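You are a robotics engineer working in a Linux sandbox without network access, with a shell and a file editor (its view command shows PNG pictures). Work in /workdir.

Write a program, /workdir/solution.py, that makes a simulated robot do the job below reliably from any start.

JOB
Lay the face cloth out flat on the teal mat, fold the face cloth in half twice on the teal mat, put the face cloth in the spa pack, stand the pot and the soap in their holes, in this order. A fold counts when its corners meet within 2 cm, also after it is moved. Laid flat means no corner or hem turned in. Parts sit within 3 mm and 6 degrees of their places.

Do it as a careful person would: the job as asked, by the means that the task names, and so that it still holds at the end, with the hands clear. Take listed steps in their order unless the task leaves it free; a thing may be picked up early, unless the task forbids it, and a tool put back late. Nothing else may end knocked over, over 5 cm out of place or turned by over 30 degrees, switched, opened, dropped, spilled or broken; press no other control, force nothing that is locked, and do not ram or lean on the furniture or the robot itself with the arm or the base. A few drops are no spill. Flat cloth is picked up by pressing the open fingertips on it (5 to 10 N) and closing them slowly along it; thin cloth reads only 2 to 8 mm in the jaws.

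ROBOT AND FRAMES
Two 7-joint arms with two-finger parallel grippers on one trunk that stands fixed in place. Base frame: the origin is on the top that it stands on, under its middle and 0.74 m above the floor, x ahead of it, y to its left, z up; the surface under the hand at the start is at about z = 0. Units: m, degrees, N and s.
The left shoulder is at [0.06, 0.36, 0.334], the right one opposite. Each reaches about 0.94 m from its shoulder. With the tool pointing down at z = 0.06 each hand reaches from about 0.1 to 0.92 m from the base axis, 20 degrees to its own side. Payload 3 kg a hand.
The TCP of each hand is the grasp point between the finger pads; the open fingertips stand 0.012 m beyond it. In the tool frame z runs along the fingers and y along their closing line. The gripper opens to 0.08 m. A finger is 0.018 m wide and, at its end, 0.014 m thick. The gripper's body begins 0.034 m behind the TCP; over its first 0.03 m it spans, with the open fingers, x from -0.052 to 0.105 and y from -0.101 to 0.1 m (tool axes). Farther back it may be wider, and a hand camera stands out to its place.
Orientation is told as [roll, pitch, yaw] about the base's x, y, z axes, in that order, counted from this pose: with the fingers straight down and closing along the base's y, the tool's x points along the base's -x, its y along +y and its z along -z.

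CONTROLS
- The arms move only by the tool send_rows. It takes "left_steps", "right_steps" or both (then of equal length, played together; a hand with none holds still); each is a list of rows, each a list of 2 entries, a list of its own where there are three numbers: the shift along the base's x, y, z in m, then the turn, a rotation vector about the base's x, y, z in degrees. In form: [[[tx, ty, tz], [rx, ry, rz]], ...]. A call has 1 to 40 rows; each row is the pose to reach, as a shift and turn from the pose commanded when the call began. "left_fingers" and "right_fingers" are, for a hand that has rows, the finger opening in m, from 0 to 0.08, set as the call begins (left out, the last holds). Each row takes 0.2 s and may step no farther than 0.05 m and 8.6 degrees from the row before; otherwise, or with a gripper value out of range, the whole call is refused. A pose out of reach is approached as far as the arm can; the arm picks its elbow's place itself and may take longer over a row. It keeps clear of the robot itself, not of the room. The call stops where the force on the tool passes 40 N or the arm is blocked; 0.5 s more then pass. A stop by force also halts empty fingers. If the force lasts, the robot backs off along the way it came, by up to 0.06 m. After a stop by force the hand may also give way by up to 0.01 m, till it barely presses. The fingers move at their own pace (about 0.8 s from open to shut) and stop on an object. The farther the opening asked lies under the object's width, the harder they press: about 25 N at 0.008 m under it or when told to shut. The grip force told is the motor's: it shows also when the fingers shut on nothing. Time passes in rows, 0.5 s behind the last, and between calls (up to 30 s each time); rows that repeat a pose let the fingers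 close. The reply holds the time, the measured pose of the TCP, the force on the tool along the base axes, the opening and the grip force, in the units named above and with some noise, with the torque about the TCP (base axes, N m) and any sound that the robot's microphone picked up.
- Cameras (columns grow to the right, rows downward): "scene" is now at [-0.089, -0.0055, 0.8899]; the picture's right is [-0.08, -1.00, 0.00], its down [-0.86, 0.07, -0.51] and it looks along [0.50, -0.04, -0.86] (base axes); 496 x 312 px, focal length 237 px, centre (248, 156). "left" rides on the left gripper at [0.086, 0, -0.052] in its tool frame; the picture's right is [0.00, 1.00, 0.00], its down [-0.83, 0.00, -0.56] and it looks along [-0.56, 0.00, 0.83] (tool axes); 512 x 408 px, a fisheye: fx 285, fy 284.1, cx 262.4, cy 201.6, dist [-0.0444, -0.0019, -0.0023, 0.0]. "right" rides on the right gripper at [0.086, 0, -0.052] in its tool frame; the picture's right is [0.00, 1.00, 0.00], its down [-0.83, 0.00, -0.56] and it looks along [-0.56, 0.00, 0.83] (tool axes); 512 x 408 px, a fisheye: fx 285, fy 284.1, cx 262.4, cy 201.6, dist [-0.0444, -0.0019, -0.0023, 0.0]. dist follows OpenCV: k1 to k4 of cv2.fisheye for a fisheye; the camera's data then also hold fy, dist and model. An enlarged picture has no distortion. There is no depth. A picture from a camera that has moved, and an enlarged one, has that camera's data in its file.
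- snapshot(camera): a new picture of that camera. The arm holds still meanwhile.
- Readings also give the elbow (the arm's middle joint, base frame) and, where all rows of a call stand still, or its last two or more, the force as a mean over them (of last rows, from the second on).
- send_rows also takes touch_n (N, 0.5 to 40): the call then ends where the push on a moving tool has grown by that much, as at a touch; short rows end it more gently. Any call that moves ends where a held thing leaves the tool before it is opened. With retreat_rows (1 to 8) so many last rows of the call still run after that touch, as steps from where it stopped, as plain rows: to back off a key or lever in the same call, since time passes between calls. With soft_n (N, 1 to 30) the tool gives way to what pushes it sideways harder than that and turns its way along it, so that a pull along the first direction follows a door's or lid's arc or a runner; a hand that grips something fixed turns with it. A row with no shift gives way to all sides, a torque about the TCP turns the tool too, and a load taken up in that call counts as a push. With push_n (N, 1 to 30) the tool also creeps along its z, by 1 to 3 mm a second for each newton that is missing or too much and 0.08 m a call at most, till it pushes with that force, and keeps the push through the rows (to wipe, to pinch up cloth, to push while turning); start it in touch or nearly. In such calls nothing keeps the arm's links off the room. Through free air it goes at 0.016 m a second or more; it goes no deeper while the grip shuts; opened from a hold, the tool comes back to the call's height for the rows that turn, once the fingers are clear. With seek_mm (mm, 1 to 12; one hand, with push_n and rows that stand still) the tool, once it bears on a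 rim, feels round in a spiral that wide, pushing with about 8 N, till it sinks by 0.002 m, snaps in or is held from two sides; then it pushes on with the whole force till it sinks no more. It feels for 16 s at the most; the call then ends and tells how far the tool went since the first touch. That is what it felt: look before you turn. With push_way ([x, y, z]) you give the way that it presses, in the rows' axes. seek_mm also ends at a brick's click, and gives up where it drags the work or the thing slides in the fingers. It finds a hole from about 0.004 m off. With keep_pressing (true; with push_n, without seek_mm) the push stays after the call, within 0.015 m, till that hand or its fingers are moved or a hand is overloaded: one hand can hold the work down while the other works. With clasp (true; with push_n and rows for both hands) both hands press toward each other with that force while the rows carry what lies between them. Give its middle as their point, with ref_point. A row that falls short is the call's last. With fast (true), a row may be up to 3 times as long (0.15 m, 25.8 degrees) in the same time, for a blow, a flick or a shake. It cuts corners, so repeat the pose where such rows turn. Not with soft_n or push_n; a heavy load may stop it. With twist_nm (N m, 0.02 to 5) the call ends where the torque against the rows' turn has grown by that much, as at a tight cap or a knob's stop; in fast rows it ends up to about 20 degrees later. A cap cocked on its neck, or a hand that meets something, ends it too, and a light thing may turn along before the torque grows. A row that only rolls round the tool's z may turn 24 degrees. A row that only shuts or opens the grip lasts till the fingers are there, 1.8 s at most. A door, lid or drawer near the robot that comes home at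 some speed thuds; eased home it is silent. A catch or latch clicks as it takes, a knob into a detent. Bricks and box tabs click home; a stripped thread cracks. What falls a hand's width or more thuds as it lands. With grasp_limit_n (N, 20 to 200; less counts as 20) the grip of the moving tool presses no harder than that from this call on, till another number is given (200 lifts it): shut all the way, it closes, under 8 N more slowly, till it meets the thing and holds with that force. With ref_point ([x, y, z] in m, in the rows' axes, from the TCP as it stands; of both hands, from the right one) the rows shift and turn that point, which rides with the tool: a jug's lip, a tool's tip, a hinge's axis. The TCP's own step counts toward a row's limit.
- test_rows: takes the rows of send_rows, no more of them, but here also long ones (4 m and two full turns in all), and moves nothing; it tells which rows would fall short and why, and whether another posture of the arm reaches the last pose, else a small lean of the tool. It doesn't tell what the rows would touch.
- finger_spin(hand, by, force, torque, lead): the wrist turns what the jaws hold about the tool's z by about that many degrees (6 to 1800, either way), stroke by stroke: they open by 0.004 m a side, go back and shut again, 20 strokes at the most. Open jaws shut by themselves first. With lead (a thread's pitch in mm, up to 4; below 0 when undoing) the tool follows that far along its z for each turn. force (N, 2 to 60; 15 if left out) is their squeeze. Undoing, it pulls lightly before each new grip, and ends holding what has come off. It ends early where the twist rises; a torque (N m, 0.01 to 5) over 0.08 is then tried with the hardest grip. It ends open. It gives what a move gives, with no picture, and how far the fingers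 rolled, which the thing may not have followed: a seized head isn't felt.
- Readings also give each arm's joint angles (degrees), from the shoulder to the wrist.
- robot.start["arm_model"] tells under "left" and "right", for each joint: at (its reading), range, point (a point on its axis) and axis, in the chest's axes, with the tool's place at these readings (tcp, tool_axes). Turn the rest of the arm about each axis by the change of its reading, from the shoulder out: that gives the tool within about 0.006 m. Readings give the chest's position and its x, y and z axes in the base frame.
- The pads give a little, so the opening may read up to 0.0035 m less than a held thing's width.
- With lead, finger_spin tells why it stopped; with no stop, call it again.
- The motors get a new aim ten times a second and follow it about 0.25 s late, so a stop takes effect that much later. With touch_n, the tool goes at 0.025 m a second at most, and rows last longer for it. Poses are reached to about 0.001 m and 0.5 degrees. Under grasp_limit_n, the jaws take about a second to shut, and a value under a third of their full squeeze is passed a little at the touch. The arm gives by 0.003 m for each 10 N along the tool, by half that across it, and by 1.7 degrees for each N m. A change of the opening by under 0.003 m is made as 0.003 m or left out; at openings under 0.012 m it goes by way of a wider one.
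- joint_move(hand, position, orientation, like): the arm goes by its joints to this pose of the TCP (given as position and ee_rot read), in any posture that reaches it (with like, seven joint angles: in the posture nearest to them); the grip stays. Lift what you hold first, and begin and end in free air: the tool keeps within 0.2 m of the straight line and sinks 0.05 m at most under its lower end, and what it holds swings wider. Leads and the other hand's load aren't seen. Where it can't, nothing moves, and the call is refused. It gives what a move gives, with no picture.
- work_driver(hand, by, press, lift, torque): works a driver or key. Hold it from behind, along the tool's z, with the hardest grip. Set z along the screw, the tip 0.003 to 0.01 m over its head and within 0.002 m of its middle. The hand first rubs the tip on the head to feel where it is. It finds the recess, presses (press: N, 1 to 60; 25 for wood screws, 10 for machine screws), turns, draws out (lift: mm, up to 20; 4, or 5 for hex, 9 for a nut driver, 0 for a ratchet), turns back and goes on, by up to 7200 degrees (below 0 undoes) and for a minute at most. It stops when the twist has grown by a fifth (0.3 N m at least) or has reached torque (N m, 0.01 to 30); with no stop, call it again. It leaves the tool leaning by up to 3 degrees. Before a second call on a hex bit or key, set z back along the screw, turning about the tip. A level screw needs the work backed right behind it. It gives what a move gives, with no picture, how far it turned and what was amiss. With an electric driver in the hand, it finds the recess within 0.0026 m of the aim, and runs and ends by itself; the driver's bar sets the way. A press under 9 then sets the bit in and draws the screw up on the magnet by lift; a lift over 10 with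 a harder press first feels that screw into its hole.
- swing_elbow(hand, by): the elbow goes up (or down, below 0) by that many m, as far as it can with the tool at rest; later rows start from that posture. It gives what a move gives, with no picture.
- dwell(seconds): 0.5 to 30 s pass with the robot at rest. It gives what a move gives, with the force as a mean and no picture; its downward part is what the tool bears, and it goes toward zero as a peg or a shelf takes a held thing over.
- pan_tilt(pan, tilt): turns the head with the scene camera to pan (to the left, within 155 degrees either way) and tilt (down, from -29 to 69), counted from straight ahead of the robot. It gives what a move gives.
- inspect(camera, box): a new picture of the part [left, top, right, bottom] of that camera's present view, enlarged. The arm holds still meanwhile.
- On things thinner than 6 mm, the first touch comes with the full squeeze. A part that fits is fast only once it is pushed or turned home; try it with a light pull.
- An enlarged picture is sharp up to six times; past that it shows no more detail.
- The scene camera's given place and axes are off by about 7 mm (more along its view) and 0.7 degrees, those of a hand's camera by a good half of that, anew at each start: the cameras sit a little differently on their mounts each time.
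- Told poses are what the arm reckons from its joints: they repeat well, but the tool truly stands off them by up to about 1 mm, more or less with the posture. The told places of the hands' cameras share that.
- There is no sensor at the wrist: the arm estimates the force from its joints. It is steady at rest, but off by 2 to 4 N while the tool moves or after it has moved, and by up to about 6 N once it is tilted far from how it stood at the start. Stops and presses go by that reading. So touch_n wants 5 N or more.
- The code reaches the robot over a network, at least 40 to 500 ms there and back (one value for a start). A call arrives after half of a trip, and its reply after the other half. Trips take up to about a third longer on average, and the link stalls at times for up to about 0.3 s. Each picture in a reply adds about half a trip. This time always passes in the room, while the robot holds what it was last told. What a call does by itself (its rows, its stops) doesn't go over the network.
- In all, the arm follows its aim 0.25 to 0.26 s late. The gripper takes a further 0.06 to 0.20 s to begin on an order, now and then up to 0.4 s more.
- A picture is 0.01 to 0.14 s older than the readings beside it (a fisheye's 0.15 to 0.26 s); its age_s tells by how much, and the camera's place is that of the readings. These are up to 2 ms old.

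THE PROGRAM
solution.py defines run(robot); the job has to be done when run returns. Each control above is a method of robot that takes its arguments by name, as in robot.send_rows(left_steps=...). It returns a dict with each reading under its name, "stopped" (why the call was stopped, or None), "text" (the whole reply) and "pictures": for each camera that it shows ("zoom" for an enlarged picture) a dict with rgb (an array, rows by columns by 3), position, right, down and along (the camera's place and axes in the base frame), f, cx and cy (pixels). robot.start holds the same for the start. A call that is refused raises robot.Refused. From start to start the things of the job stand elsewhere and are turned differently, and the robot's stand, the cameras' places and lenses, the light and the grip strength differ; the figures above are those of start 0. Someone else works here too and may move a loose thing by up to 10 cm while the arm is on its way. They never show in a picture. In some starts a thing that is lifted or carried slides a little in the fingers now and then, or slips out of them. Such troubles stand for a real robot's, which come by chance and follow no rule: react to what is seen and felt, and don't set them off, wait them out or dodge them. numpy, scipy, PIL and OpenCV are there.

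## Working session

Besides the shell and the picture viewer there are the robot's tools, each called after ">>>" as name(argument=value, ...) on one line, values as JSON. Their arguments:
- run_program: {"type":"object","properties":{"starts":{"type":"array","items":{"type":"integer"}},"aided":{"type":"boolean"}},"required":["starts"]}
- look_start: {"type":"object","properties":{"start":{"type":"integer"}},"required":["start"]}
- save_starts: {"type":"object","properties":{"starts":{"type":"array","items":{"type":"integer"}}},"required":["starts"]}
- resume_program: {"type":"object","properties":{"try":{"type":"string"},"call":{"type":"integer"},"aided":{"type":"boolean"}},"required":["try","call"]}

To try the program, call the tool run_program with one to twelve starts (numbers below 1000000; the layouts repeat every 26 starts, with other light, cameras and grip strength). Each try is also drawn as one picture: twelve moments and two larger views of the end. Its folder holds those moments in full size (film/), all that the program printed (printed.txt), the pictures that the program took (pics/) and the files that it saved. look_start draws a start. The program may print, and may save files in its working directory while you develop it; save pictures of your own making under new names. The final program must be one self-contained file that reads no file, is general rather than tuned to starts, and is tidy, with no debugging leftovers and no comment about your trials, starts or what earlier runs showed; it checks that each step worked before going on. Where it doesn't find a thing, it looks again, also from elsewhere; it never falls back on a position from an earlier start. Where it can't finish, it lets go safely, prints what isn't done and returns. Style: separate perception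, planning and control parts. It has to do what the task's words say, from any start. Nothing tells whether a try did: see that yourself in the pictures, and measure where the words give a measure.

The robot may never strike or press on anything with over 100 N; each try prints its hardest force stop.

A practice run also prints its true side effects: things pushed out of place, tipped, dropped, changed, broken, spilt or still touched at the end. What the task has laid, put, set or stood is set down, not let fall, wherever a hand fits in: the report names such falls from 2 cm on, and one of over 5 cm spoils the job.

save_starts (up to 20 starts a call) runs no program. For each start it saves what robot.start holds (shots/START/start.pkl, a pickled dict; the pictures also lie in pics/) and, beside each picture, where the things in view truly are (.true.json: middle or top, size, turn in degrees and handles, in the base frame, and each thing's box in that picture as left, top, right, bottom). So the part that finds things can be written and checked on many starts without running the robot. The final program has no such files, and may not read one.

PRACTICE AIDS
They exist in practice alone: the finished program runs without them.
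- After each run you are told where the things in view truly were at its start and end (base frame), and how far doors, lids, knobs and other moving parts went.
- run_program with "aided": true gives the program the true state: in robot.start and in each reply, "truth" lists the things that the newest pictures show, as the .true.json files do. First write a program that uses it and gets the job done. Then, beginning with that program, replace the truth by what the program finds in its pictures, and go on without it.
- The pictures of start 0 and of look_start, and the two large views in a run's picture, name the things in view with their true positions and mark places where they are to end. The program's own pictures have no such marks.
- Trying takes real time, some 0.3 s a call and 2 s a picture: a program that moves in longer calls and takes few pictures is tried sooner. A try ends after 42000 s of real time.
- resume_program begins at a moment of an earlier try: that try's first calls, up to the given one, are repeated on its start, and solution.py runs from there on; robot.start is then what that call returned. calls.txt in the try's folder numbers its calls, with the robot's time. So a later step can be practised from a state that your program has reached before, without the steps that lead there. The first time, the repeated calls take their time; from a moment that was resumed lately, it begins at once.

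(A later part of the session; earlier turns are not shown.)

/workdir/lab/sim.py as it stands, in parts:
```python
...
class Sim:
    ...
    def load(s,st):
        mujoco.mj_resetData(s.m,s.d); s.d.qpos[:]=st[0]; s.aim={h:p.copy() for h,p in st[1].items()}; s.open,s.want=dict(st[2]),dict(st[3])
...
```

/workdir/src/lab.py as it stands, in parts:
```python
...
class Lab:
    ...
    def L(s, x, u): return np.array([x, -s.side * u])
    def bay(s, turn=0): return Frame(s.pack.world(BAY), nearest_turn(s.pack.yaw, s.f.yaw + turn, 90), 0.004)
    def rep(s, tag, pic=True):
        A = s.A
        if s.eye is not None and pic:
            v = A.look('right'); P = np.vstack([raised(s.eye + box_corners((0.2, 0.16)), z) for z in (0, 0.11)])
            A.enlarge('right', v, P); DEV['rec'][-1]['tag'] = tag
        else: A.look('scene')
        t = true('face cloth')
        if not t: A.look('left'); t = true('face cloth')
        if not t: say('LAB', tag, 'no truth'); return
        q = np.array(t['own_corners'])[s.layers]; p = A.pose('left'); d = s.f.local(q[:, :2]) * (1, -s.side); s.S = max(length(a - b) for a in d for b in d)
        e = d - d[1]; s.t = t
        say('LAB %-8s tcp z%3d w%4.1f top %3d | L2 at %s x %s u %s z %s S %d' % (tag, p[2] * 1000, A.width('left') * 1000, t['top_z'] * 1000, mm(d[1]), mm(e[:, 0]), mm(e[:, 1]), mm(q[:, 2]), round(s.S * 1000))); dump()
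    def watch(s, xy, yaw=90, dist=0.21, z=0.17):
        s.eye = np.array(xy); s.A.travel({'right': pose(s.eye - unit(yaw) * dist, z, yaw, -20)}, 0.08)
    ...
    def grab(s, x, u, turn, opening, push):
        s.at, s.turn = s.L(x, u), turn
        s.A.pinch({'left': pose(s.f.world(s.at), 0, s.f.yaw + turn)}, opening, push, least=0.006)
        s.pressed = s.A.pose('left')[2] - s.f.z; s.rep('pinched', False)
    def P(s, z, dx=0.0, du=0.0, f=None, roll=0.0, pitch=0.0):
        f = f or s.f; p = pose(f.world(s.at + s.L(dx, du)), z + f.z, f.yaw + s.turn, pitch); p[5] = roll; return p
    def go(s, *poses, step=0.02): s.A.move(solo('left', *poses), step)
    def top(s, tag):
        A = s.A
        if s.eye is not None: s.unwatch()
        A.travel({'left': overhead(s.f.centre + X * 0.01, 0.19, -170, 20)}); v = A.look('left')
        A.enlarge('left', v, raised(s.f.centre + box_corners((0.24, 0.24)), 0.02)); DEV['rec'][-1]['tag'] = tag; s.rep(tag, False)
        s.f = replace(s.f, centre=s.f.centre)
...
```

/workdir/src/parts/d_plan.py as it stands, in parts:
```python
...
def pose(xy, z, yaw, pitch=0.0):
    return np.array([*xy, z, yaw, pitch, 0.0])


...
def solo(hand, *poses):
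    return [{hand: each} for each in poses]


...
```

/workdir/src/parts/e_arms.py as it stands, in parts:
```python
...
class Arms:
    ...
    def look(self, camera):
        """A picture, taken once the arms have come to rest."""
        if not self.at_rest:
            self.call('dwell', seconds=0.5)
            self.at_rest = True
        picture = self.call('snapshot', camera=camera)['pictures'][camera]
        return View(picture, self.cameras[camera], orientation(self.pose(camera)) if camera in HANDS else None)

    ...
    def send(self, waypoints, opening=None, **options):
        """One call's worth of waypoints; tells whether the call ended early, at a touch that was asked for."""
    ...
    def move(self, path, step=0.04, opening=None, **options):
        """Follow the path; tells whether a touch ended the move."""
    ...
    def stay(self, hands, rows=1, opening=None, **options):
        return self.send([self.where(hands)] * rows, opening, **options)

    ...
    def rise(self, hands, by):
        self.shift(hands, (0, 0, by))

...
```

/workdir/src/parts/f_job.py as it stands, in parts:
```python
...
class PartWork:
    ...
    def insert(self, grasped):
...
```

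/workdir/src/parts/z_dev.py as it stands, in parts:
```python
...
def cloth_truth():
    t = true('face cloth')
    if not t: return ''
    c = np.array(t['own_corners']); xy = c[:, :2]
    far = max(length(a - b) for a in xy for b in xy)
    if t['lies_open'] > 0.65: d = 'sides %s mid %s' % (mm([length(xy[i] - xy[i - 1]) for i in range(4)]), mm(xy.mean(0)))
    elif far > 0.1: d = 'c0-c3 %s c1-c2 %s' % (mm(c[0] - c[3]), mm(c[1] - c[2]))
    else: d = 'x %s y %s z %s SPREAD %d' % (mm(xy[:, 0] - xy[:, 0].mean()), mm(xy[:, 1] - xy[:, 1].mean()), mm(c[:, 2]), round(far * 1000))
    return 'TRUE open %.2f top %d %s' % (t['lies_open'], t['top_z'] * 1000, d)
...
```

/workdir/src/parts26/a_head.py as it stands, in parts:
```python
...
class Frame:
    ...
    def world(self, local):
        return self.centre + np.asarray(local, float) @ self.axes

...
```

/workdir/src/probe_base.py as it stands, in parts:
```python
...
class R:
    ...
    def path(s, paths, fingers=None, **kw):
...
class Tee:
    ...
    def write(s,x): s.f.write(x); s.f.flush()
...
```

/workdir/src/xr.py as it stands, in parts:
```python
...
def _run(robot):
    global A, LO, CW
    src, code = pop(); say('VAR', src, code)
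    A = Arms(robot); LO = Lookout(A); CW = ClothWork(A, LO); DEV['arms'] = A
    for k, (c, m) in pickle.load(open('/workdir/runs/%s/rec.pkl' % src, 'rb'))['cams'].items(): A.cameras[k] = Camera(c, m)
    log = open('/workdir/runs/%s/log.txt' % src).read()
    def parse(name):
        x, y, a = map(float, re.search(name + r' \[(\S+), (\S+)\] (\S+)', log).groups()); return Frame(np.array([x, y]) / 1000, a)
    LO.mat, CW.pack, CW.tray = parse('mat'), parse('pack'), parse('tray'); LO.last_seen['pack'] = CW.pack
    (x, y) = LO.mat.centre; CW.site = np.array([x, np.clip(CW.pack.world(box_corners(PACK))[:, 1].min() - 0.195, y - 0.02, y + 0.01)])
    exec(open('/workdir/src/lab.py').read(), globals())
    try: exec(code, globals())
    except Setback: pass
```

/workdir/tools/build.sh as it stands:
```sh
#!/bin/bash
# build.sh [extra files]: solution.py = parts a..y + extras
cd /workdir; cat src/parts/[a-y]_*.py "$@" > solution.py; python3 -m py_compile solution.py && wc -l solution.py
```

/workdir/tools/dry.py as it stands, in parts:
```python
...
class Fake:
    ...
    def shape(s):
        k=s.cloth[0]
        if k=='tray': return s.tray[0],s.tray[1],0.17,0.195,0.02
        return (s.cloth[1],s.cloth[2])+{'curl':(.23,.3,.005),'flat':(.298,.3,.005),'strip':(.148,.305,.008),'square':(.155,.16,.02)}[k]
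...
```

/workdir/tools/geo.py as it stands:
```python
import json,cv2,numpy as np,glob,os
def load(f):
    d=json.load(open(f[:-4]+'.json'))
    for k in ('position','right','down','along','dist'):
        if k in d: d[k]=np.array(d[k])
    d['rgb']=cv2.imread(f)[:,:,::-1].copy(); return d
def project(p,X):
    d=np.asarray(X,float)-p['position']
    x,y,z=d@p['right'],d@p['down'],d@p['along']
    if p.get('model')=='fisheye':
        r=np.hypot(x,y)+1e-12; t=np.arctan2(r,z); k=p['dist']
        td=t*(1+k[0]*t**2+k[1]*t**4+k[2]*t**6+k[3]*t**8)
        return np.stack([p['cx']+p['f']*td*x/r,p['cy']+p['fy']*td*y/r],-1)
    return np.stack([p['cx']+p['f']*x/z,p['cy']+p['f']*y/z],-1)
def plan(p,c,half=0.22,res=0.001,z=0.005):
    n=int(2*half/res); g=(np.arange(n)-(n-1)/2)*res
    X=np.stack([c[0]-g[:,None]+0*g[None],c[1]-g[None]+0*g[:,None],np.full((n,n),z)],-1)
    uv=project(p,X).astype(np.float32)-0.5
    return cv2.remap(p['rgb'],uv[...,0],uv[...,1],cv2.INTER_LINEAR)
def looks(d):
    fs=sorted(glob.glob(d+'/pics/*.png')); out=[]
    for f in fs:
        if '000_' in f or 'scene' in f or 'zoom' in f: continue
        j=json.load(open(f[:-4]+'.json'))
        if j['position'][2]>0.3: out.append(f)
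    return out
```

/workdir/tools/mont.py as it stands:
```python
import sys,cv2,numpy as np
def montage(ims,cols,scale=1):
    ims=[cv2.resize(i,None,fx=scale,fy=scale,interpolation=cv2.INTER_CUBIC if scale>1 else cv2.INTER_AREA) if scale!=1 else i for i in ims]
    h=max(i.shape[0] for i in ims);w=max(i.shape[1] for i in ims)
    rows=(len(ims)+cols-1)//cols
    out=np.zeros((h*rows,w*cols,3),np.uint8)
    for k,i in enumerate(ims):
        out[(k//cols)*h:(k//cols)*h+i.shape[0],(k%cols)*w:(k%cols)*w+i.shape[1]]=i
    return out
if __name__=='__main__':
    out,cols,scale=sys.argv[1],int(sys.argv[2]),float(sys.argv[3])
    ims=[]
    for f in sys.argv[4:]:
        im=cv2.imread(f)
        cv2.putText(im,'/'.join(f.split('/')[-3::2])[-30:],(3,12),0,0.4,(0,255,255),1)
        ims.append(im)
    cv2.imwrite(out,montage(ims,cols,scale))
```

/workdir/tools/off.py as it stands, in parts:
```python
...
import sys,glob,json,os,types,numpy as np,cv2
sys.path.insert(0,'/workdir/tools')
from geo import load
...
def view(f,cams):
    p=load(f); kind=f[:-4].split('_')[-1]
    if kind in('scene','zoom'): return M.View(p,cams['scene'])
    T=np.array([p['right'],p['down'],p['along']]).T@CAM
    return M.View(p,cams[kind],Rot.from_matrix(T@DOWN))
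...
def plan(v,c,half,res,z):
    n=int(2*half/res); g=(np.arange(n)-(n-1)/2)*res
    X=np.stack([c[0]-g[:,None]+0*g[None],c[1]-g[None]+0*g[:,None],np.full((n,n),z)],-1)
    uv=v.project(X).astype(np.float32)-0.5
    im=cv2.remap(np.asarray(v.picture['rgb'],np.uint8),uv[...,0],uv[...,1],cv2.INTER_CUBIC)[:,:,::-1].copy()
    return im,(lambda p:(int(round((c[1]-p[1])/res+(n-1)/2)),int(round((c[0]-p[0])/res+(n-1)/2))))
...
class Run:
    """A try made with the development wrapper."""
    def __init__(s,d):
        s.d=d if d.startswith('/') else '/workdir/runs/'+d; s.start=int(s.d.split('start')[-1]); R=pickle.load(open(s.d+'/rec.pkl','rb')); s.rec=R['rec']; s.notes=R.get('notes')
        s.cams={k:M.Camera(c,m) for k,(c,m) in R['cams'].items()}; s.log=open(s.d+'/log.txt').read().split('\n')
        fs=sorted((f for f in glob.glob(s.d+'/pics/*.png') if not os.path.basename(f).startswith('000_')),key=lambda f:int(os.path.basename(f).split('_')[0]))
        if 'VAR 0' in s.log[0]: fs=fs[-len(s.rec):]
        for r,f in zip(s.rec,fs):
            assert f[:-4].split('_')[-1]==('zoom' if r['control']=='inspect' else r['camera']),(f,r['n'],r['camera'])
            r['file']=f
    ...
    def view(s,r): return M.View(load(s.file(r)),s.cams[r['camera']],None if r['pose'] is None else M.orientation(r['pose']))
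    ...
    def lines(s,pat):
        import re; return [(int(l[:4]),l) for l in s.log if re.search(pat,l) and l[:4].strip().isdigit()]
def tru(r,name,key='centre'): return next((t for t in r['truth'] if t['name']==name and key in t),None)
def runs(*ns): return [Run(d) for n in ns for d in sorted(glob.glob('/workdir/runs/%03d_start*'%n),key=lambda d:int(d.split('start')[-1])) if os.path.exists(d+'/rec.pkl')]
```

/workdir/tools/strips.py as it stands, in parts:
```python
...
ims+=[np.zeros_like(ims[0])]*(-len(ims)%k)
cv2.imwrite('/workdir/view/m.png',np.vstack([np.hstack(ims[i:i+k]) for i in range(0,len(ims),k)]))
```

```bash
cd /workdir; cat > src/t.py <<'E'
def trial(robot):
    s = Lab(robot, (0.5064, -0.0443), 2.0, -1, [1, 0, 3, 2], ((0.5785, 0.2445), 85.3)); A = s.A
    s.rep('start'); s.grab(0, 0, 0, 0.08, 12)
    g = s.bay(-90); s.go(s.P(0.05)); s.rep('z50'); s.go(s.P(0.08)); s.rep('z80'); s.go(s.P(0.15), step=0.03); s.rep('up')
    s.go(s.P(0.15, f=g), step=0.03); s.f = g
    s.watch(g.centre); s.rep('hang')
    for z in (0.09, 0.07, 0.055, 0.042, s.pressed + 0.003):
        s.go(s.P(z), step=0.012); s.rep('down')
    A.stay(['left'], 2, push_n=7); s.rep('pressed'); A.stay(['left'], 2, 0.08, push_n=7); s.rep('opened'); A.rise(['left'], 0.04); s.rep('risen'); s.top('end')
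E
tools/build.sh src/parts/z_dev.py src/lab.py src/t.py; python3 tools/dry.py 52 | tail -3; cat /tmp/dry_start52/log.txt | tail -20
```

```text
1789 solution.py
   0    0.0 VAR 0
   1    0.0 LAB start    tcp z247 w80.1 top  20 | L2 at [-373, -470] x [300, 0, 10, 310] u [-10, 0, 300, 289] z [5, 5, 5, 5] S 424
   5    6.2 gather l [506, -44, 15] w4.0 g20
   8    9.1 SETBACK the fingers caught too little of the cloth
   8    9.1 ERROR Traceback (most recent call last):
  File "/workdir/solution.py", line 1778, in run
    try: trial(robot)
         ~~~~~^^^^^^^
  File "/workdir/solution.py", line 1783, in trial
    s.rep('start'); s.grab(0, 0, 0, 0.08, 12)
                    ~~~~~~^^^^^^^^^^^^^^^^^^^
  File "/workdir/solution.py", line 1765, in grab
    s.A.pinch({'left': pose(s.f.world(s.at), 0, s.f.yaw + turn)}, opening, push, least=0.006)
    ~~~~~~~~~^^^^^^^^^^^^^^^^^^^^^^^^^^^^^^^^^^^^^^^^^^^^^^^^^^^^^^^^^^^^^^^^^^^^^^^^^^^^^^^^
  File "/workdir/solution.py", line 1679, in g
    r = f(self, *a, **k)
  File "/workdir/solution.py", line 1051, in pinch
    raise Setback('the fingers caught too little of the cloth')
<run_path>.Setback: the fingers caught too little of the cloth

dry ok 8 9
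```

```bash
cd /workdir; sed -i 's/least=0.006)/least=0.003)/' src/lab.py; tools/build.sh src/parts/z_dev.py src/lab.py src/t.py; python3 tools/dry.py 52 | tail -3; grep -E "ERROR|SETB" /tmp/dry_start52/log.txt | tail
```

```text
1789 solution.pydry ok 45 32
```

>>> resume_program(try="027_start52", call=166, aided=true)

```text
start 52: the program ran to its end; ended at 356 s after 59 calls; force stops 0; side effects: none; picture: runs/028_start52/film.png
truly, at the start (base frame, m): face cloth middle [0.298, -0.378, 0.018], its own corners [[0.174, -0.421, 0.016], [0.349, -0.494, 0.007], [0.415, -0.358, 0.007], [0.242, -0.256, 0.011]], 40% lying open; teal mat top [0.5, -0.11, 0.0], turned 90.0 degrees; spa pack top [0.576, 0.206, 0.004], turned 85.0 degrees; spa pack middle [0.579, 0.244, 0.018], turned 85.0 degrees; night cream pot middle [0.403, 0.186, 0.016], turned 102.0 degrees; boxed soap middle [0.375, 0.302, 0.014], turned 14.0 degrees
truly, at the end (base frame, m): face cloth middle [0.575, 0.209, 0.026], its own corners [[0.605, 0.133, 0.007], [0.583, 0.146, 0.009], [0.624, 0.136, 0.021], [0.634, 0.132, 0.007]], 21% lying open; teal mat top [0.5, -0.11, 0.0], turned 90.0 degrees; spa pack top [0.576, 0.206, 0.004], turned 85.0 degrees; spa pack middle [0.579, 0.244, 0.018], turned 85.0 degrees; night cream pot middle [0.403, 0.186, 0.016], turned 102.0 degrees; boxed soap middle [0.375, 0.302, 0.014], turned 14.0 degrees; face cloth tray middle [0.293, -0.405, 0.02], turned 68.0 degrees
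```

```bash
cd /workdir; cat runs/028_start52/log.txt | cut -c1-190; ls runs/028_start52/pics | tail -40 | tr '\n' ' '
```

```text
   0    0.0 VAR 0
   1  300.8 LAB start    tcp z189 w70.6 top  37 | L2 at [74, 77] x [-7, 0, -1, -8] u [-11, 0, -1, -9] z [3, 6, 13, 22] S 13
   5  312.6 gather l [507, -45, 26] w20.0 g20
   5  312.6 pinch l [507, -45, 26] w20.0 g20
   7  313.7 LAB pinched  tcp z 26 w20.0 top  54 | L2 at [72, 53] x [-7, 0, -3, -12] u [-10, 0, 0, -5] z [3, 6, 13, 22] S 13
  10  316.0 LAB z50      tcp z 45 w19.3 top  68 | L2 at [72, 45] x [-7, 0, -2, -12] u [-9, 0, 3, -1] z [3, 3, 9, 20] S 13
  13  318.2 LAB z80      tcp z 80 w19.3 top 101 | L2 at [72, 22] x [-10, 0, 0, -9] u [-9, 0, 8, 13] z [11, 18, 31, 50] S 22
  16  320.7 LAB up       tcp z149 w19.3 top 171 | L2 at [72, 22] x [-10, 0, -1, -10] u [-9, 0, 8, 13] z [81, 88, 101, 120] S 22
  21  328.9 LAB hang     tcp z154 w18.6 top 175 | L2 at [69, 24] x [-10, 0, -1, -10] u [-13, 0, 11, 19] z [81, 89, 102, 124] S 32
  25  332.0 LAB down     tcp z 93 w18.6 top 115 | L2 at [69, 24] x [-10, 0, -1, -10] u [-13, 0, 10, 18] z [20, 29, 42, 63] S 31
  29  334.2 LAB down     tcp z 74 w18.6 top  95 | L2 at [69, 28] x [-10, 0, -2, -9] u [-16, 0, 10, 15] z [7, 10, 24, 44] S 31
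  33  336.5 LAB down     tcp z 59 w18.6 top  81 | L2 at [68, 31] x [-8, 0, -4, -9] u [-20, 0, 16, 13] z [7, 7, 13, 30] S 36
  37  338.8 LAB down     tcp z 45 w18.4 top  71 | L2 at [68, 38] x [-8, 0, -5, -8] u [-27, 0, 19, 12] z [8, 7, 17, 29] S 46
  41  341.1 LAB down     tcp z 37 w18.6 top  65 | L2 at [66, 42] x [-7, 0, -4, -8] u [-31, 0, 18, 10] z [7, 7, 21, 31] S 48
  45  343.4 LAB pressed  tcp z 38 w18.6 top  66 | L2 at [67, 42] x [-8, 0, -4, -8] u [-31, 0, 18, 10] z [7, 7, 20, 30] S 49
  49  346.2 LAB opened   tcp z 34 w79.6 top  56 | L2 at [71, 36] x [-11, 0, -1, -4] u [-23, 0, 25, 17] z [9, 7, 7, 23] S 49
  53  348.5 LAB risen    tcp z 73 w79.6 top  57 | L2 at [71, 36] x [-11, 0, -1, -5] u [-23, 0, 29, 19] z [9, 7, 7, 21] S 53
  59  356.0 LAB end      tcp z190 w79.6 top  57 | L2 at [71, 36] x [-11, 0, -1, -5] u [-23, 0, 29, 19] z [9, 7, 7, 21] S 53
222_zoom.json 222_zoom.png 225_right.json 225_right.png 226_zoom.json 226_zoom.png 229_right.json 229_right.png 230_zoom.json 230_zoom.png 233_right.json 233_right.png 234_zoom.json 234_zoom.png 238_right.json 238_right.png 239_zoom.json 239_zoom.png 242_right.json 242_right.png 243_zoom.json 243_zoom.png 246_right.json 246_right.png 247_zoom.json 247_zoom.png 250_right.json 250_right.png 251_zoom.json 251_zoom.png 254_right.json 254_right.png 255_zoom.json 255_zoom.png 260_left.json 260_left.png 261_zoom.json 261_zoom.png 262_scene.json 262_scene.png 
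```

```bash
cd /workdir; cat > tools/zooms.py <<'E'
"""zooms.py RUN [cols] [width]: all enlarged pictures of the newest part of a resumed try, side by side."""
import sys,glob,os,pickle,cv2,numpy as np
d=sorted(glob.glob('/workdir/runs/%03d_start*'%int(sys.argv[1])))[0] if len(sys.argv)>1 and sys.argv[1]!='-' else sorted(glob.glob('/workdir/runs/*_start*'))[-1]
rec=[r for r in pickle.load(open(d+'/rec.pkl','rb'))['rec'] if r['control']=='inspect']
fs=sorted(glob.glob(d+'/pics/*_zoom.png'),key=lambda f:int(os.path.basename(f).split('_')[0]))[-len(rec):]
k=int(sys.argv[2]) if len(sys.argv)>2 else 4; W=int(sys.argv[3]) if len(sys.argv)>3 else 380; H=int(W*0.8); ims=[]
for r,f in zip(rec,fs):
    im=cv2.imread(f); s=min(W/im.shape[1],H/im.shape[0]); im=cv2.resize(im,None,fx=s,fy=s,interpolation=cv2.INTER_AREA)
    o=np.zeros((H,W,3),np.uint8); o[:im.shape[0],:im.shape[1]]=im[:H,:W]; cv2.putText(o,'%d %s'%(r['n'],r['tag']),(3,14),0,0.5,(0,255,255),1); ims.append(o)
ims+=[np.zeros_like(ims[0])]*(-len(ims)%k)
cv2.imwrite('/workdir/view/m.png',np.vstack([np.hstack(ims[i:i+k]) for i in range(0,len(ims),k)]))
E
python3 tools/zooms.py 28 4 400; grep -c . runs/028_start52/log.txt; grep END runs/028_start52/log.txt; ls -la --time-style=full-iso runs/028_start52/pics | awk '{print $7,$9}' | grep -E "_zoom.png" | sort | sed -n '1p;$p;'
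```

```text
18
00:00:00.000000000 201_zoom.png
00:00:00.000000000 261_zoom.png
```

View /workdir/view/m.png

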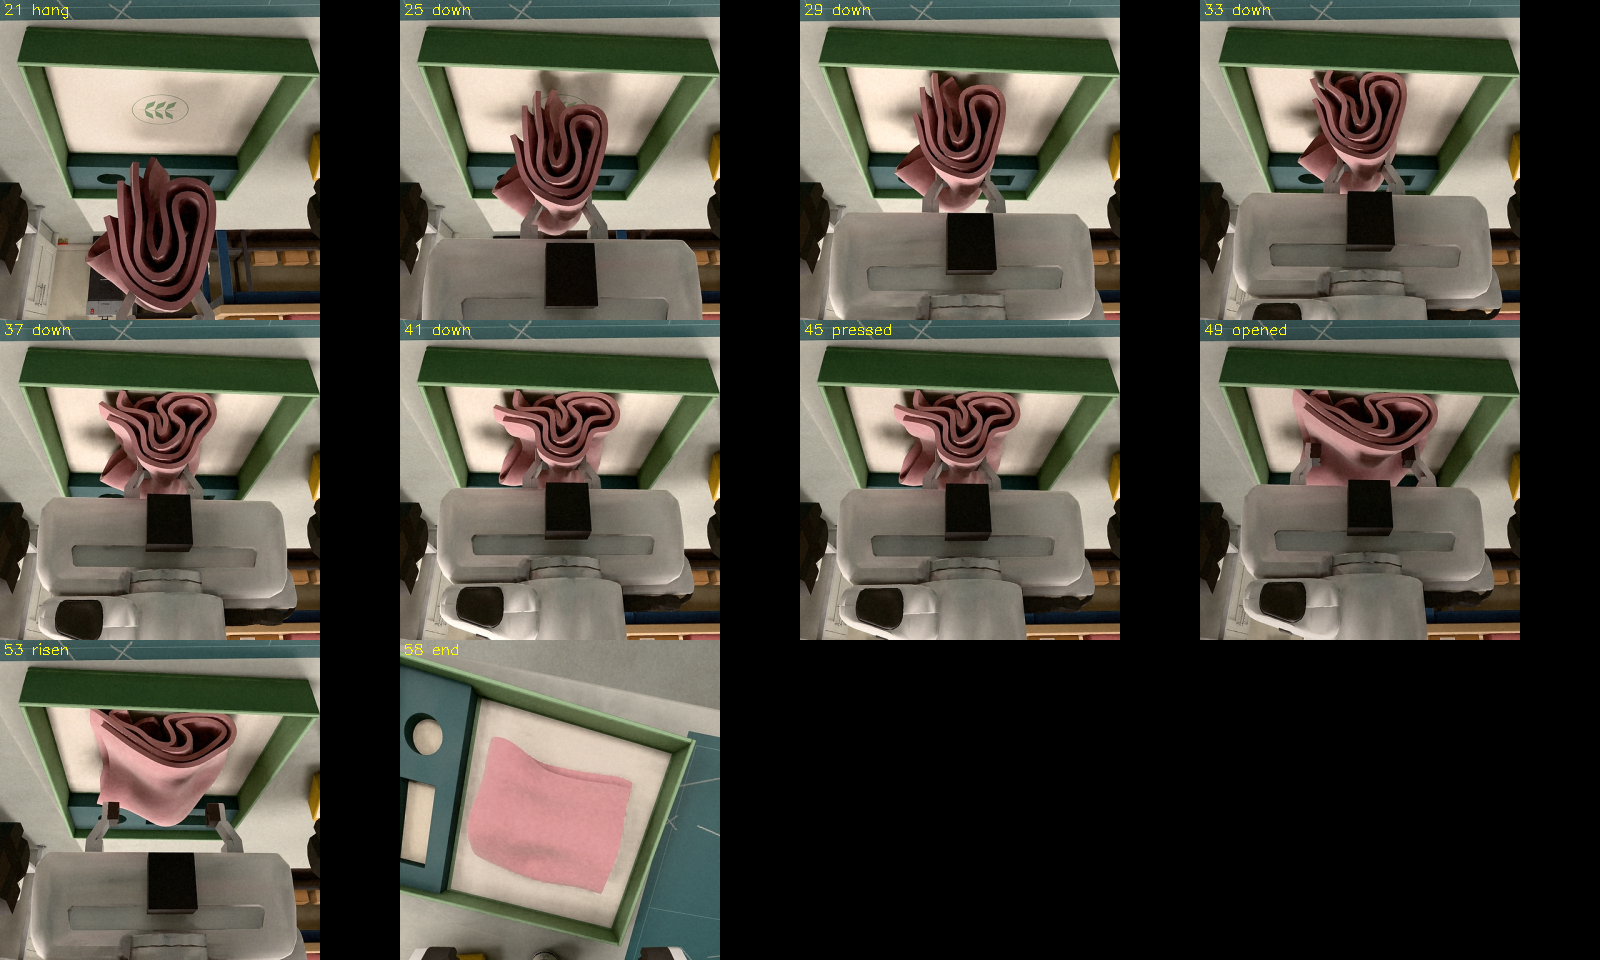

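```bash
cd /workdir; sed -i 's/im=cv2.imread(f); s=/im=cv2.imread(f); im=im if r["camera"]=="left" else im[::-1,::-1].copy(); s=/' tools/zooms.py
python3 - <<'E'
import re
s=open('/workdir/src/lab.py').read()
s=s.replace("for z in (0, 0.11)])","for z in (0, 0.09)])").replace("dist=0.21, z=0.17","dist=0.20, z=0.19")
open('/workdir/src/lab.py','w').write(s)
E
cat > src/t.py <<'E'
def trial(robot):
    s = Lab(robot, (0.5064, -0.0443), 2.0, -1, [1, 0, 3, 2], ((0.5785, 0.2445), 85.3)); A = s.A
    s.grab(0, -0.038, 0, 0.08, 12)
    g = s.bay(-90); g = replace(g, centre=g.world(s.L(0, 0.008)))
    s.go(s.P(0.06, du=0.01), s.P(0.12, du=0.06), s.P(0.17, du=0.06), step=0.03); s.rep('up')
    s.go(s.P(0.17, du=0.09, f=g), step=0.03); s.f = g
    s.watch(g.centre); s.go(s.P(0.118, du=0.09)); s.rep('hang')
    for z, du in ((0.095, 0.073), (0.07, 0.05), (0.045, 0.028), (s.pressed + 0.004, 0.02)):
        s.go(s.P(z, du=du), step=0.012); s.rep('down')
    A.stay(['left'], 2, push_n=7)
    z = A.pose('left')[2] - g.z
    A.send(solo('left', *[s.P(z, du=du) for du in (0.02, 0.013, 0.006, 0.0, 0.0)]), 0.07, push_n=7); s.rep('opened'); A.rise(['left'], 0.04); s.rep('risen'); s.top('end')
E
tools/build.sh src/parts/z_dev.py src/lab.py src/t.py; python3 tools/dry.py 52 | tail -3; grep -E "ERROR|SETB" /tmp/dry_start52/log.txt | tail
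```

```text
1792 solution.py
dry ok 36 32
```

>>> resume_program(try="027_start52", call=166, aided=true)

```text
start 52: the program ran to its end; ended at 352 s after 46 calls; force stops 0; side effects: none; picture: runs/029_start52/film.png
truly, at the start (base frame, m): face cloth middle [0.298, -0.378, 0.018], its own corners [[0.174, -0.421, 0.016], [0.349, -0.494, 0.007], [0.415, -0.358, 0.007], [0.242, -0.256, 0.011]], 40% lying open; teal mat top [0.5, -0.11, 0.0], turned 90.0 degrees; spa pack top [0.576, 0.206, 0.004], turned 85.0 degrees; spa pack middle [0.579, 0.244, 0.018], turned 85.0 degrees; night cream pot middle [0.403, 0.186, 0.016], turned 102.0 degrees; boxed soap middle [0.375, 0.302, 0.014], turned 14.0 degrees
truly, at the end (base frame, m): face cloth middle [0.588, 0.21, 0.02], its own corners [[0.654, 0.132, 0.007], [0.614, 0.167, 0.007], [0.65, 0.136, 0.022], [0.662, 0.136, 0.011]], 26% lying open; teal mat top [0.5, -0.11, 0.0], turned 90.0 degrees; spa pack top [0.576, 0.206, 0.004], turned 85.0 degrees; spa pack middle [0.579, 0.244, 0.018], turned 85.0 degrees; night cream pot middle [0.403, 0.186, 0.016], turned 102.0 degrees; boxed soap middle [0.375, 0.302, 0.014], turned 14.0 degrees; face cloth tray middle [0.293, -0.405, 0.02], turned 68.0 degrees
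```

```bash
cd /workdir; cat > tools/lab.sh <<'E'
#!/bin/bash
cd /workdir; d=$(ls -d runs/*_start* | tail -1); echo $d; grep -v gather $d/log.txt | cut -c1-170; python3 tools/zooms.py - ${1:-4} ${2:-380}
E
chmod +x tools/lab.sh; tools/lab.sh
```

```text
runs/029_start52
   0    0.0 VAR 0
   4  312.4 pinch l [509, -82, 24] w17.0 g21
   6  313.5 LAB pinched  tcp z 23 w17.0 top  45 | L2 at [73, 54] x [-6, 0, -2, -9] u [-11, 0, -1, -10] z [3, 6, 13, 22] S 13
   9  317.4 LAB up       tcp z165 w16.3 top 187 | L2 at [65, 19] x [-25, 0, 4, 1] u [-7, 0, 24, 31] z [52, 60, 66, 83] S 46
  15  326.1 LAB hang     tcp z122 w15.4 top 144 | L2 at [61, 49] x [-32, 0, 3, 5] u [-19, 0, 24, 28] z [7, 11, 18, 36] S 59
  19  329.3 LAB down     tcp z 98 w15.4 top 120 | L2 at [68, 54] x [-33, 0, -3, -2] u [-22, 0, 31, 27] z [7, 7, 7, 19] S 61
  23  331.8 LAB down     tcp z 74 w15.4 top  96 | L2 at [69, 59] x [-33, 0, -5, -4] u [-25, 0, 32, 24] z [7, 7, 10, 22] S 63
  27  334.3 LAB down     tcp z 49 w15.4 top  71 | L2 at [69, 58] x [-33, 0, -6, -5] u [-25, 0, 26, 15] z [7, 7, 19, 30] S 57
  31  336.6 LAB down     tcp z 32 w15.4 top  54 | L2 at [67, 69] x [-31, 0, -5, -5] u [-41, 0, 9, -3] z [6, 7, 14, 26] S 56
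  36  340.5 LAB opened   tcp z 30 w69.7 top  47 | L2 at [67, 76] x [-31, 0, -4, -4] u [-42, 0, 8, -4] z [6, 7, 13, 24] S 56
  40  342.8 LAB risen    tcp z 69 w69.5 top  44 | L2 at [68, 76] x [-32, 0, -5, -4] u [-43, 0, 8, -4] z [7, 7, 11, 22] S 57
  46  351.1 LAB end      tcp z190 w69.5 top  44 | L2 at [68, 76] x [-32, 0, -5, -4] u [-43, 0, 8, -4] z [7, 7, 11, 22] S 57
```

View /workdir/view/m.png

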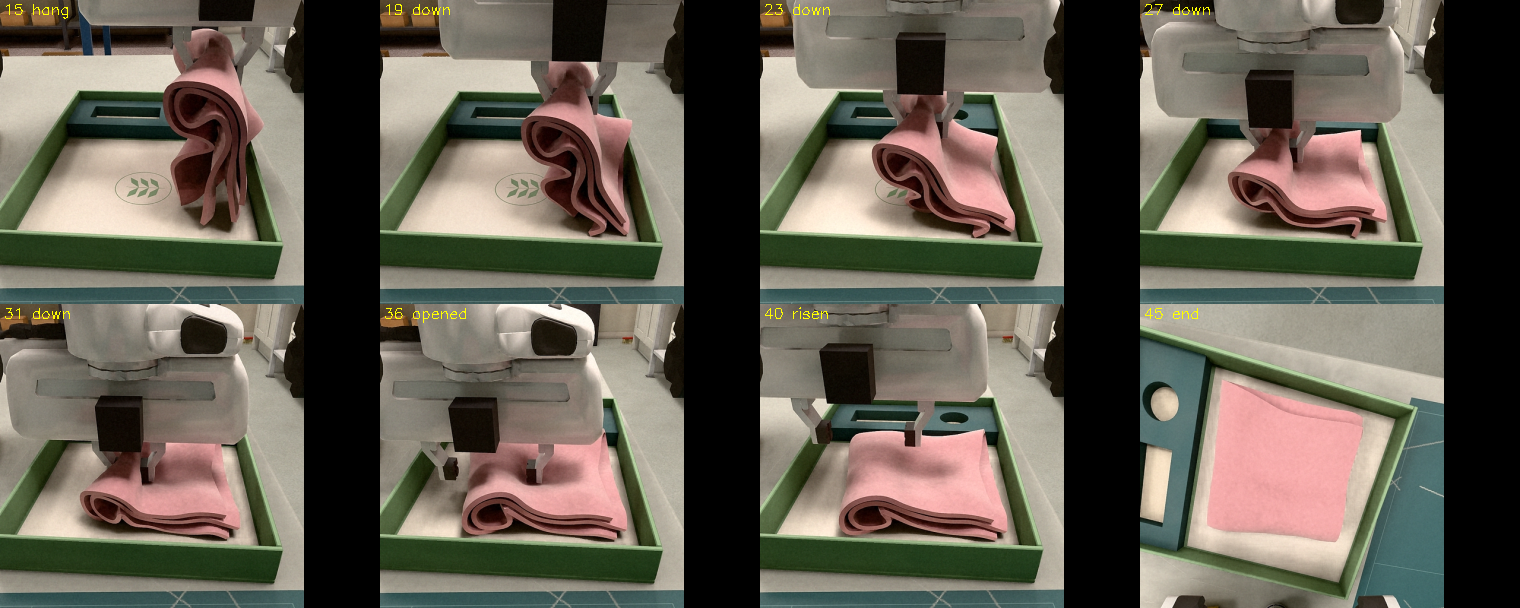

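```bash
cd /workdir; cat >> src/lab.py <<'E'
def fly(s, g, left, watch=True):
    way = {'left': left}
    if watch: s.eye = g.centre + X * 0.02; way['right'] = pose(g.centre + (0.02, -0.21), 0.19, 90, -20)
    s.A.move([way], 0.045); s.f = g
Lab.fly = fly
def finish(s, du0, du1, opening=0.07):
    A = s.A; A.stay(['left'], 1, push_n=7); z = A.pose('left')[2] - s.f.z
    A.send(solo('left', *[s.P(z, du=du) for du in (*np.linspace(du0, du1, 4), du1)]), opening, push_n=7); A.rise(['left'], 0.04); s.rep('end')
Lab.finish = finish
E
cat > src/t.py <<'E'
def trial(robot):
    s = Lab(robot, (0.5064, -0.0443), 2.0, -1, [1, 0, 3, 2], ((0.5785, 0.2445), 85.3)); A = s.A
    U = -0.038
    s.grab(0.012, U, 0, 0.08, 12)
    g = s.bay(-90)
    s.go(s.P(0.06, du=0.01), s.P(0.12, du=0.06), s.P(0.17, du=0.06), step=0.035)
    s.fly(g, s.P(0.17, du=0.138 - U, f=g)); Q = lambda u, z: s.P(z, du=u - U)
    s.go(Q(0.138, 0.122), step=0.025); s.rep('hang')
    s.go(Q(0.09, 0.105), Q(0.045, 0.08), step=0.015); s.rep('drag')
    s.go(Q(0.0, 0.055), step=0.015); s.rep('drag')
    s.go(Q(-0.028, 0.04), Q(-0.028, s.pressed + 0.004), step=0.012); s.rep('down')
    s.finish(-0.028 - U, -0.04 - U, 0.06)
E
tools/build.sh src/parts/z_dev.py src/lab.py src/t.py; python3 tools/dry.py 52 | tail -3; grep -E "ERROR|SETB" /tmp/dry_start52/log.txt | tail
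```

```text
1801 solution.py
dry ok 24 22
```

>>> resume_program(try="027_start52", call=166, aided=true)

```text
start 52: the program ran to its end; ended at 335 s after 30 calls; force stops 0; side effects: none; picture: runs/030_start52/film.png
truly, at the start (base frame, m): face cloth middle [0.298, -0.378, 0.018], its own corners [[0.174, -0.421, 0.016], [0.349, -0.494, 0.007], [0.415, -0.358, 0.007], [0.242, -0.256, 0.011]], 40% lying open; teal mat top [0.5, -0.11, 0.0], turned 90.0 degrees; spa pack top [0.576, 0.206, 0.004], turned 85.0 degrees; spa pack middle [0.579, 0.244, 0.018], turned 85.0 degrees; night cream pot middle [0.403, 0.186, 0.016], turned 102.0 degrees; boxed soap middle [0.375, 0.302, 0.014], turned 14.0 degrees
truly, at the end (base frame, m): face cloth middle [0.573, 0.206, 0.018], its own corners [[0.632, 0.121, 0.007], [0.641, 0.141, 0.007], [0.629, 0.128, 0.024], [0.639, 0.124, 0.016]], 26% lying open; teal mat top [0.5, -0.11, 0.0], turned 90.0 degrees; spa pack top [0.576, 0.206, 0.004], turned 85.0 degrees; spa pack middle [0.579, 0.244, 0.018], turned 85.0 degrees; night cream pot middle [0.403, 0.186, 0.016], turned 102.0 degrees; boxed soap middle [0.375, 0.302, 0.014], turned 14.0 degrees
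```

```bash
cd /workdir; tools/lab.sh 3 500
```

```text
runs/030_start52
   0    0.0 VAR 0
   4  312.9 pinch l [521, -82, 24] w17.5 g20
   6  314.0 LAB pinched  tcp z 23 w17.5 top  48 | L2 at [75, 49] x [-7, 0, -2, -10] u [-11, 0, -1, -11] z [3, 6, 13, 22] S 15
  12  321.3 LAB hang     tcp z126 w15.4 top 148 | L2 at [77, 146] x [-22, 0, -2, -4] u [-14, 0, 12, 17] z [11, 24, 28, 45] S 35
  16  324.8 LAB drag     tcp z 84 w15.4 top 106 | L2 at [84, 114] x [-21, 0, -2, -4] u [10, 0, 3, -7] z [35, 39, 48, 53] S 24
  20  327.5 LAB drag     tcp z 58 w15.4 top  81 | L2 at [83, 69] x [-21, 0, -3, -7] u [8, 0, 9, 1] z [7, 7, 16, 24] S 22
  24  330.4 LAB down     tcp z 32 w15.2 top  55 | L2 at [83, 51] x [-20, 0, -4, -7] u [7, 0, 7, -3] z [7, 7, 16, 24] S 21
  30  335.0 LAB end      tcp z 68 w59.6 top  41 | L2 at [81, 63] x [-21, 0, -4, -7] u [7, 0, 7, -4] z [7, 7, 16, 24] S 22
```

View /workdir/view/m.png

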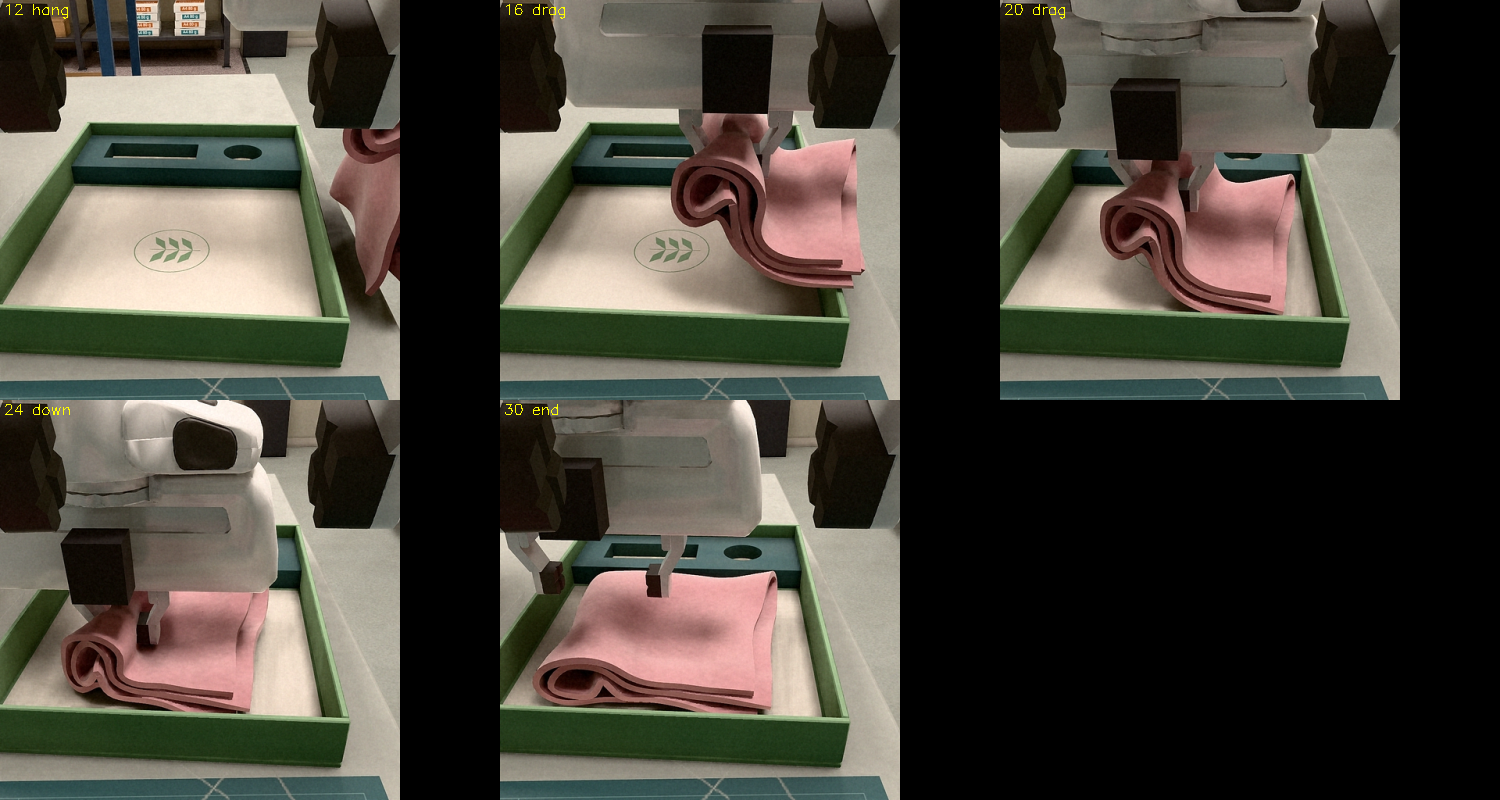

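```bash
cd /workdir; for s in 54 55 64; do echo "== $s"; awk '/LAY stowed/{f=1} f' runs/027_start$s/log.txt | grep -E "cloth area|>>|SETBACK|stretched|RES flat" | sed -E 's/corners \[.*\] +(flat)? ?TRUE/\1 TRUE/' | cut -c1-130 | head -48; done
```

```text
== 54
 164  331.8 cloth area 0.206  TRUE open 0.20 top 61 x [0, -12, 5, 7] y [-16, 33, 13, -31] z [26, 7, 7, 9] SPREAD 67
 164  331.8 >> lay_again
 164  331.8 >> draw_out
 187  379.6 >> drape
 194  394.4 cloth area 0.408  TRUE open 0.47 top 38 c0-c3 [-204, 53, 9] c1-c2 [-73, -124, 33]
 194  394.4 >> lay_again
 203  418.4 stretched 256
 210  428.9 cloth area 0.463  TRUE open 0.50 top 29 c0-c3 [-215, -43, 0] c1-c2 [66, -214, 0]
 210  428.9 >> lay_again
 219  451.8 stretched 291
 226  461.6 cloth area 0.439  TRUE open 0.47 top 32 c0-c3 [-259, -6, 5] c1-c2 [60, -198, 0]
 226  461.6 >> draw_out
 238  486.0 >> drape
 245  499.7 cloth area 0.529  TRUE open 0.57 top 41 c0-c3 [57, 27, -5] c1-c2 [26, -17, -7]
 245  499.7 >> lay_again
 254  522.6 stretched 292
 261  532.5 cloth area 0.502  TRUE open 0.54 top 39 c0-c3 [-100, 38, 5] c1-c2 [230, -54, 0]
 261  532.5 >> lay_again
 268  549.1 stretched 284
 275  558.8 cloth area 0.503  TRUE open 0.53 top 33 c0-c3 [-93, -46, 0] c1-c2 [132, -101, 0]
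 275  558.8 >> draw_out
 281  572.8 >> drape
 288  586.4 cloth area 0.399  TRUE open 0.44 top 51 c0-c3 [-77, 17, 12] c1-c2 [-157, -115, 6]
 288  586.4 >> lay_again
 295  603.8 stretched 306
 302  613.7 cloth area 0.501  TRUE open 0.53 top 33 c0-c3 [90, 101, 0] c1-c2 [-204, 140, -2]
 302  613.7 >> lay_again
 309  630.7 stretched 305
 316  640.5 cloth area 0.568  TRUE open 0.59 top 30 c0-c3 [104, 163, 4] c1-c2 [-215, 135, 6]
 316  640.5 >> lay_again
 323  657.9 stretched 272
 330  667.8 cloth area 0.610  TRUE open 0.64 top 34 c0-c3 [-41, 154, 5] c1-c2 [-254, -69, 4]
 330  667.8 SETBACK the cloth does not lie flat
 330  667.8 >> restore_tray
== 55
 169  314.6 cloth area 0.232  TRUE open 0.22 top 56 x [-6, 0, 8, 0] y [-7, 25, 1, -19] z [43, 7, 7, 14] SPREAD 44
 169  314.6 >> lay_again
 169  314.6 >> draw_out
 174  324.2 >> drape
 181  338.3 cloth area 0.280  TRUE open 0.32 top 60 c0-c3 [-68, -6, -16] c1-c2 [21, 19, -8]
 181  338.3 >> lay_again
 181  338.3 >> draw_out
 187  350.6 >> drape
 194  364.2 cloth area 0.349  TRUE open 0.39 top 35 c0-c3 [-48, -12, 2] c1-c2 [16, -28, -5]
 194  364.2 >> lay_again
 201  385.3 stretched 246
 208  394.4 cloth area 0.405  TRUE open 0.43 top 46 c0-c3 [2, 207, -2] c1-c2 [-39, -11, -5]
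 208  394.4 >> lay_again
 217  415.8 stretched 286
 224  425.6 cloth area 0.456  TRUE open 0.48 top 45 c0-c3 [32, 203, -2] c1-c2 [1, 27, 0]
 224  425.6 >> lay_again
 231  439.3 stretched 274
 238  448.6 cloth area 0.469  TRUE open 0.49 top 47 c0-c3 [55, 167, -2] c1-c2 [-7, 27, 11]
 238  448.6 >> lay_again
 247  470.7 stretched 284
 254  480.6 cloth area 0.464  TRUE open 0.50 top 37 c0-c3 [79, 174, -2] c1-c2 [15, 30, 1]
 254  480.6 >> draw_out
 260  493.4 >> drape
 267  507.7 cloth area 0.338  TRUE open 0.38 top 37 c0-c3 [-64, 106, 29] c1-c2 [-172, 44, -6]
 267  507.7 >> lay_again
 274  525.3 stretched 275
 281  534.9 cloth area 0.546  TRUE open 0.59 top 35 c0-c3 [5, 56, 4] c1-c2 [-252, -135, -12]
 281  534.9 >> lay_again
 289  552.6 stretched 275
 296  562.8 cloth area 0.571  TRUE open 0.60 top 32 c0-c3 [-16, 41, 5] c1-c2 [-240, -134, 0]
 296  562.8 >> lay_again
 305  581.7 SETBACK stopped in row 4 (right hand): the held thing left the tool; the commanded pose is now the measured one
 307  587.3 >> drape
 314  600.2 cloth area 0.405  TRUE open 0.45 top 38 c0-c3 [-184, -2, 0] c1-c2 [-215, 12, -5]
 314  600.2 SETBACK the cloth does not lie flat
 314  600.2 >> restore_tray
== 64
 213  371.0 cloth area 0.188  TRUE open 0.19 top 73 x [-7, -6, 8, 4] y [-10, 18, 13, -22] z [40, 7, 7, 18] SPREAD 41
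 213  371.0 >> lay_again
 213  371.0 >> draw_out
 217  379.6 SETBACK something hard is under the fingers
 226  392.0 cloth area 0.196  TRUE open 0.19 top 62 x [-6, -7, 7, 5] y [-13, 22, 18, -27] z [29, 7, 7, 13] SPREAD 50
 226  392.0 >> lay_again
 226  392.0 >> draw_out
 231  404.4 >> drape
 238  418.2 cloth area 0.368  TRUE open 0.41 top 34 c0-c3 [-280, 46, 11] c1-c2 [96, 20, 0]
 238  418.2 >> lay_again
 246  436.3 stretched 262
 253  445.9 cloth area 0.342  TRUE open 0.37 top 38 c0-c3 [-102, -251, 14] c1-c2 [-59, -104, 12]
 253  445.9 >> lay_again
 273  480.9 stretched 239
 280  490.9 cloth area 0.294  TRUE open 0.32 top 50 c0-c3 [27, -287, -2] c1-c2 [19, 20, 47]
 280  490.9 >> draw_out
 286  504.5 >> drape
 293  517.8 cloth area 0.351  TRUE open 0.39 top 37 c0-c3 [-288, 30, -1] c1-c2 [-61, 21, 29]
 293  517.8 >> lay_again
 308  550.8 stretched 251
 315  559.9 cloth area 0.582  TRUE open 0.62 top 28 c0-c3 [-5, 288, 0] c1-c2 [213, 208, -1]
 315  559.9 >> lay_again
 323  577.5 SETBACK stopped in row 3 (right hand): the held thing left the tool; the commanded pose is now the measured one
 325  583.2 >> drape
 332  597.4 cloth area 0.305  TRUE open 0.35 top 44 c0-c3 [-178, 1, 0] c1-c2 [-67, 27, 23]
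 332  597.4 >> draw_out
 338  610.1 >> drape
 345  623.8 cloth area 0.340  TRUE open 0.37 top 36 c0-c3 [-73, -30, -24] c1-c2 [199, -75, 22]
 345  623.8 >> lay_again
 353  644.6 SETBACK the fingers lost their hold
 355  649.2 >> drape
 362  662.9 cloth area 0.373  TRUE open 0.41 top 39 c0-c3 [91, -44, -16] c1-c2 [147, -43, 0]
 362  662.9 >> lay_again
 378  697.8 stretched 304
 385  707.1 cloth area 0.563  TRUE open 0.59 top 32 c0-c3 [-146, 96, -12] c1-c2 [243, 171, -1]
 385  707.1 SETBACK the cloth does not lie flat
 385  707.1 >> restore_tray
```

```bash
cd /workdir; cat > /tmp/fl.py <<'E'
import sys; sys.path.insert(0,'/workdir/tools')
from off import *
rows=[]
for d in sys.argv[1:]:
    R=Run(d); n0=R.lines('LAY stowed')[0][0]; ims=[]
    for n,l in R.lines('cloth area'):
        if n<n0: continue
        r=[r for r in R.rec if r['n']<=n and r['control']=='snapshot'][-1]; t=tru(r,'face cloth')
        if not t: continue
        im,px=plan(R.view(r),np.array(t['centre'][:2]),0.21,0.0024,0.006)
        for i,q in enumerate(t['own_corners']): cv2.circle(im,px(q),2,(0,255,255),-1)
        cv2.putText(im,'%d:%d %.2f'%(R.start,n,t['lies_open']),(3,12),0,0.4,(255,255,255),1); ims.append(im)
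    ims=ims[:11]; ims+=[np.zeros_like(ims[0])]*(11-len(ims)); rows.append(np.hstack(ims))
cv2.imwrite('/workdir/view/m.png',np.vstack(rows))
E
python3 /tmp/fl.py 027_start54 027_start55 027_start64 027_start53 027_start57 027_start59
```

```text
(no output)
```

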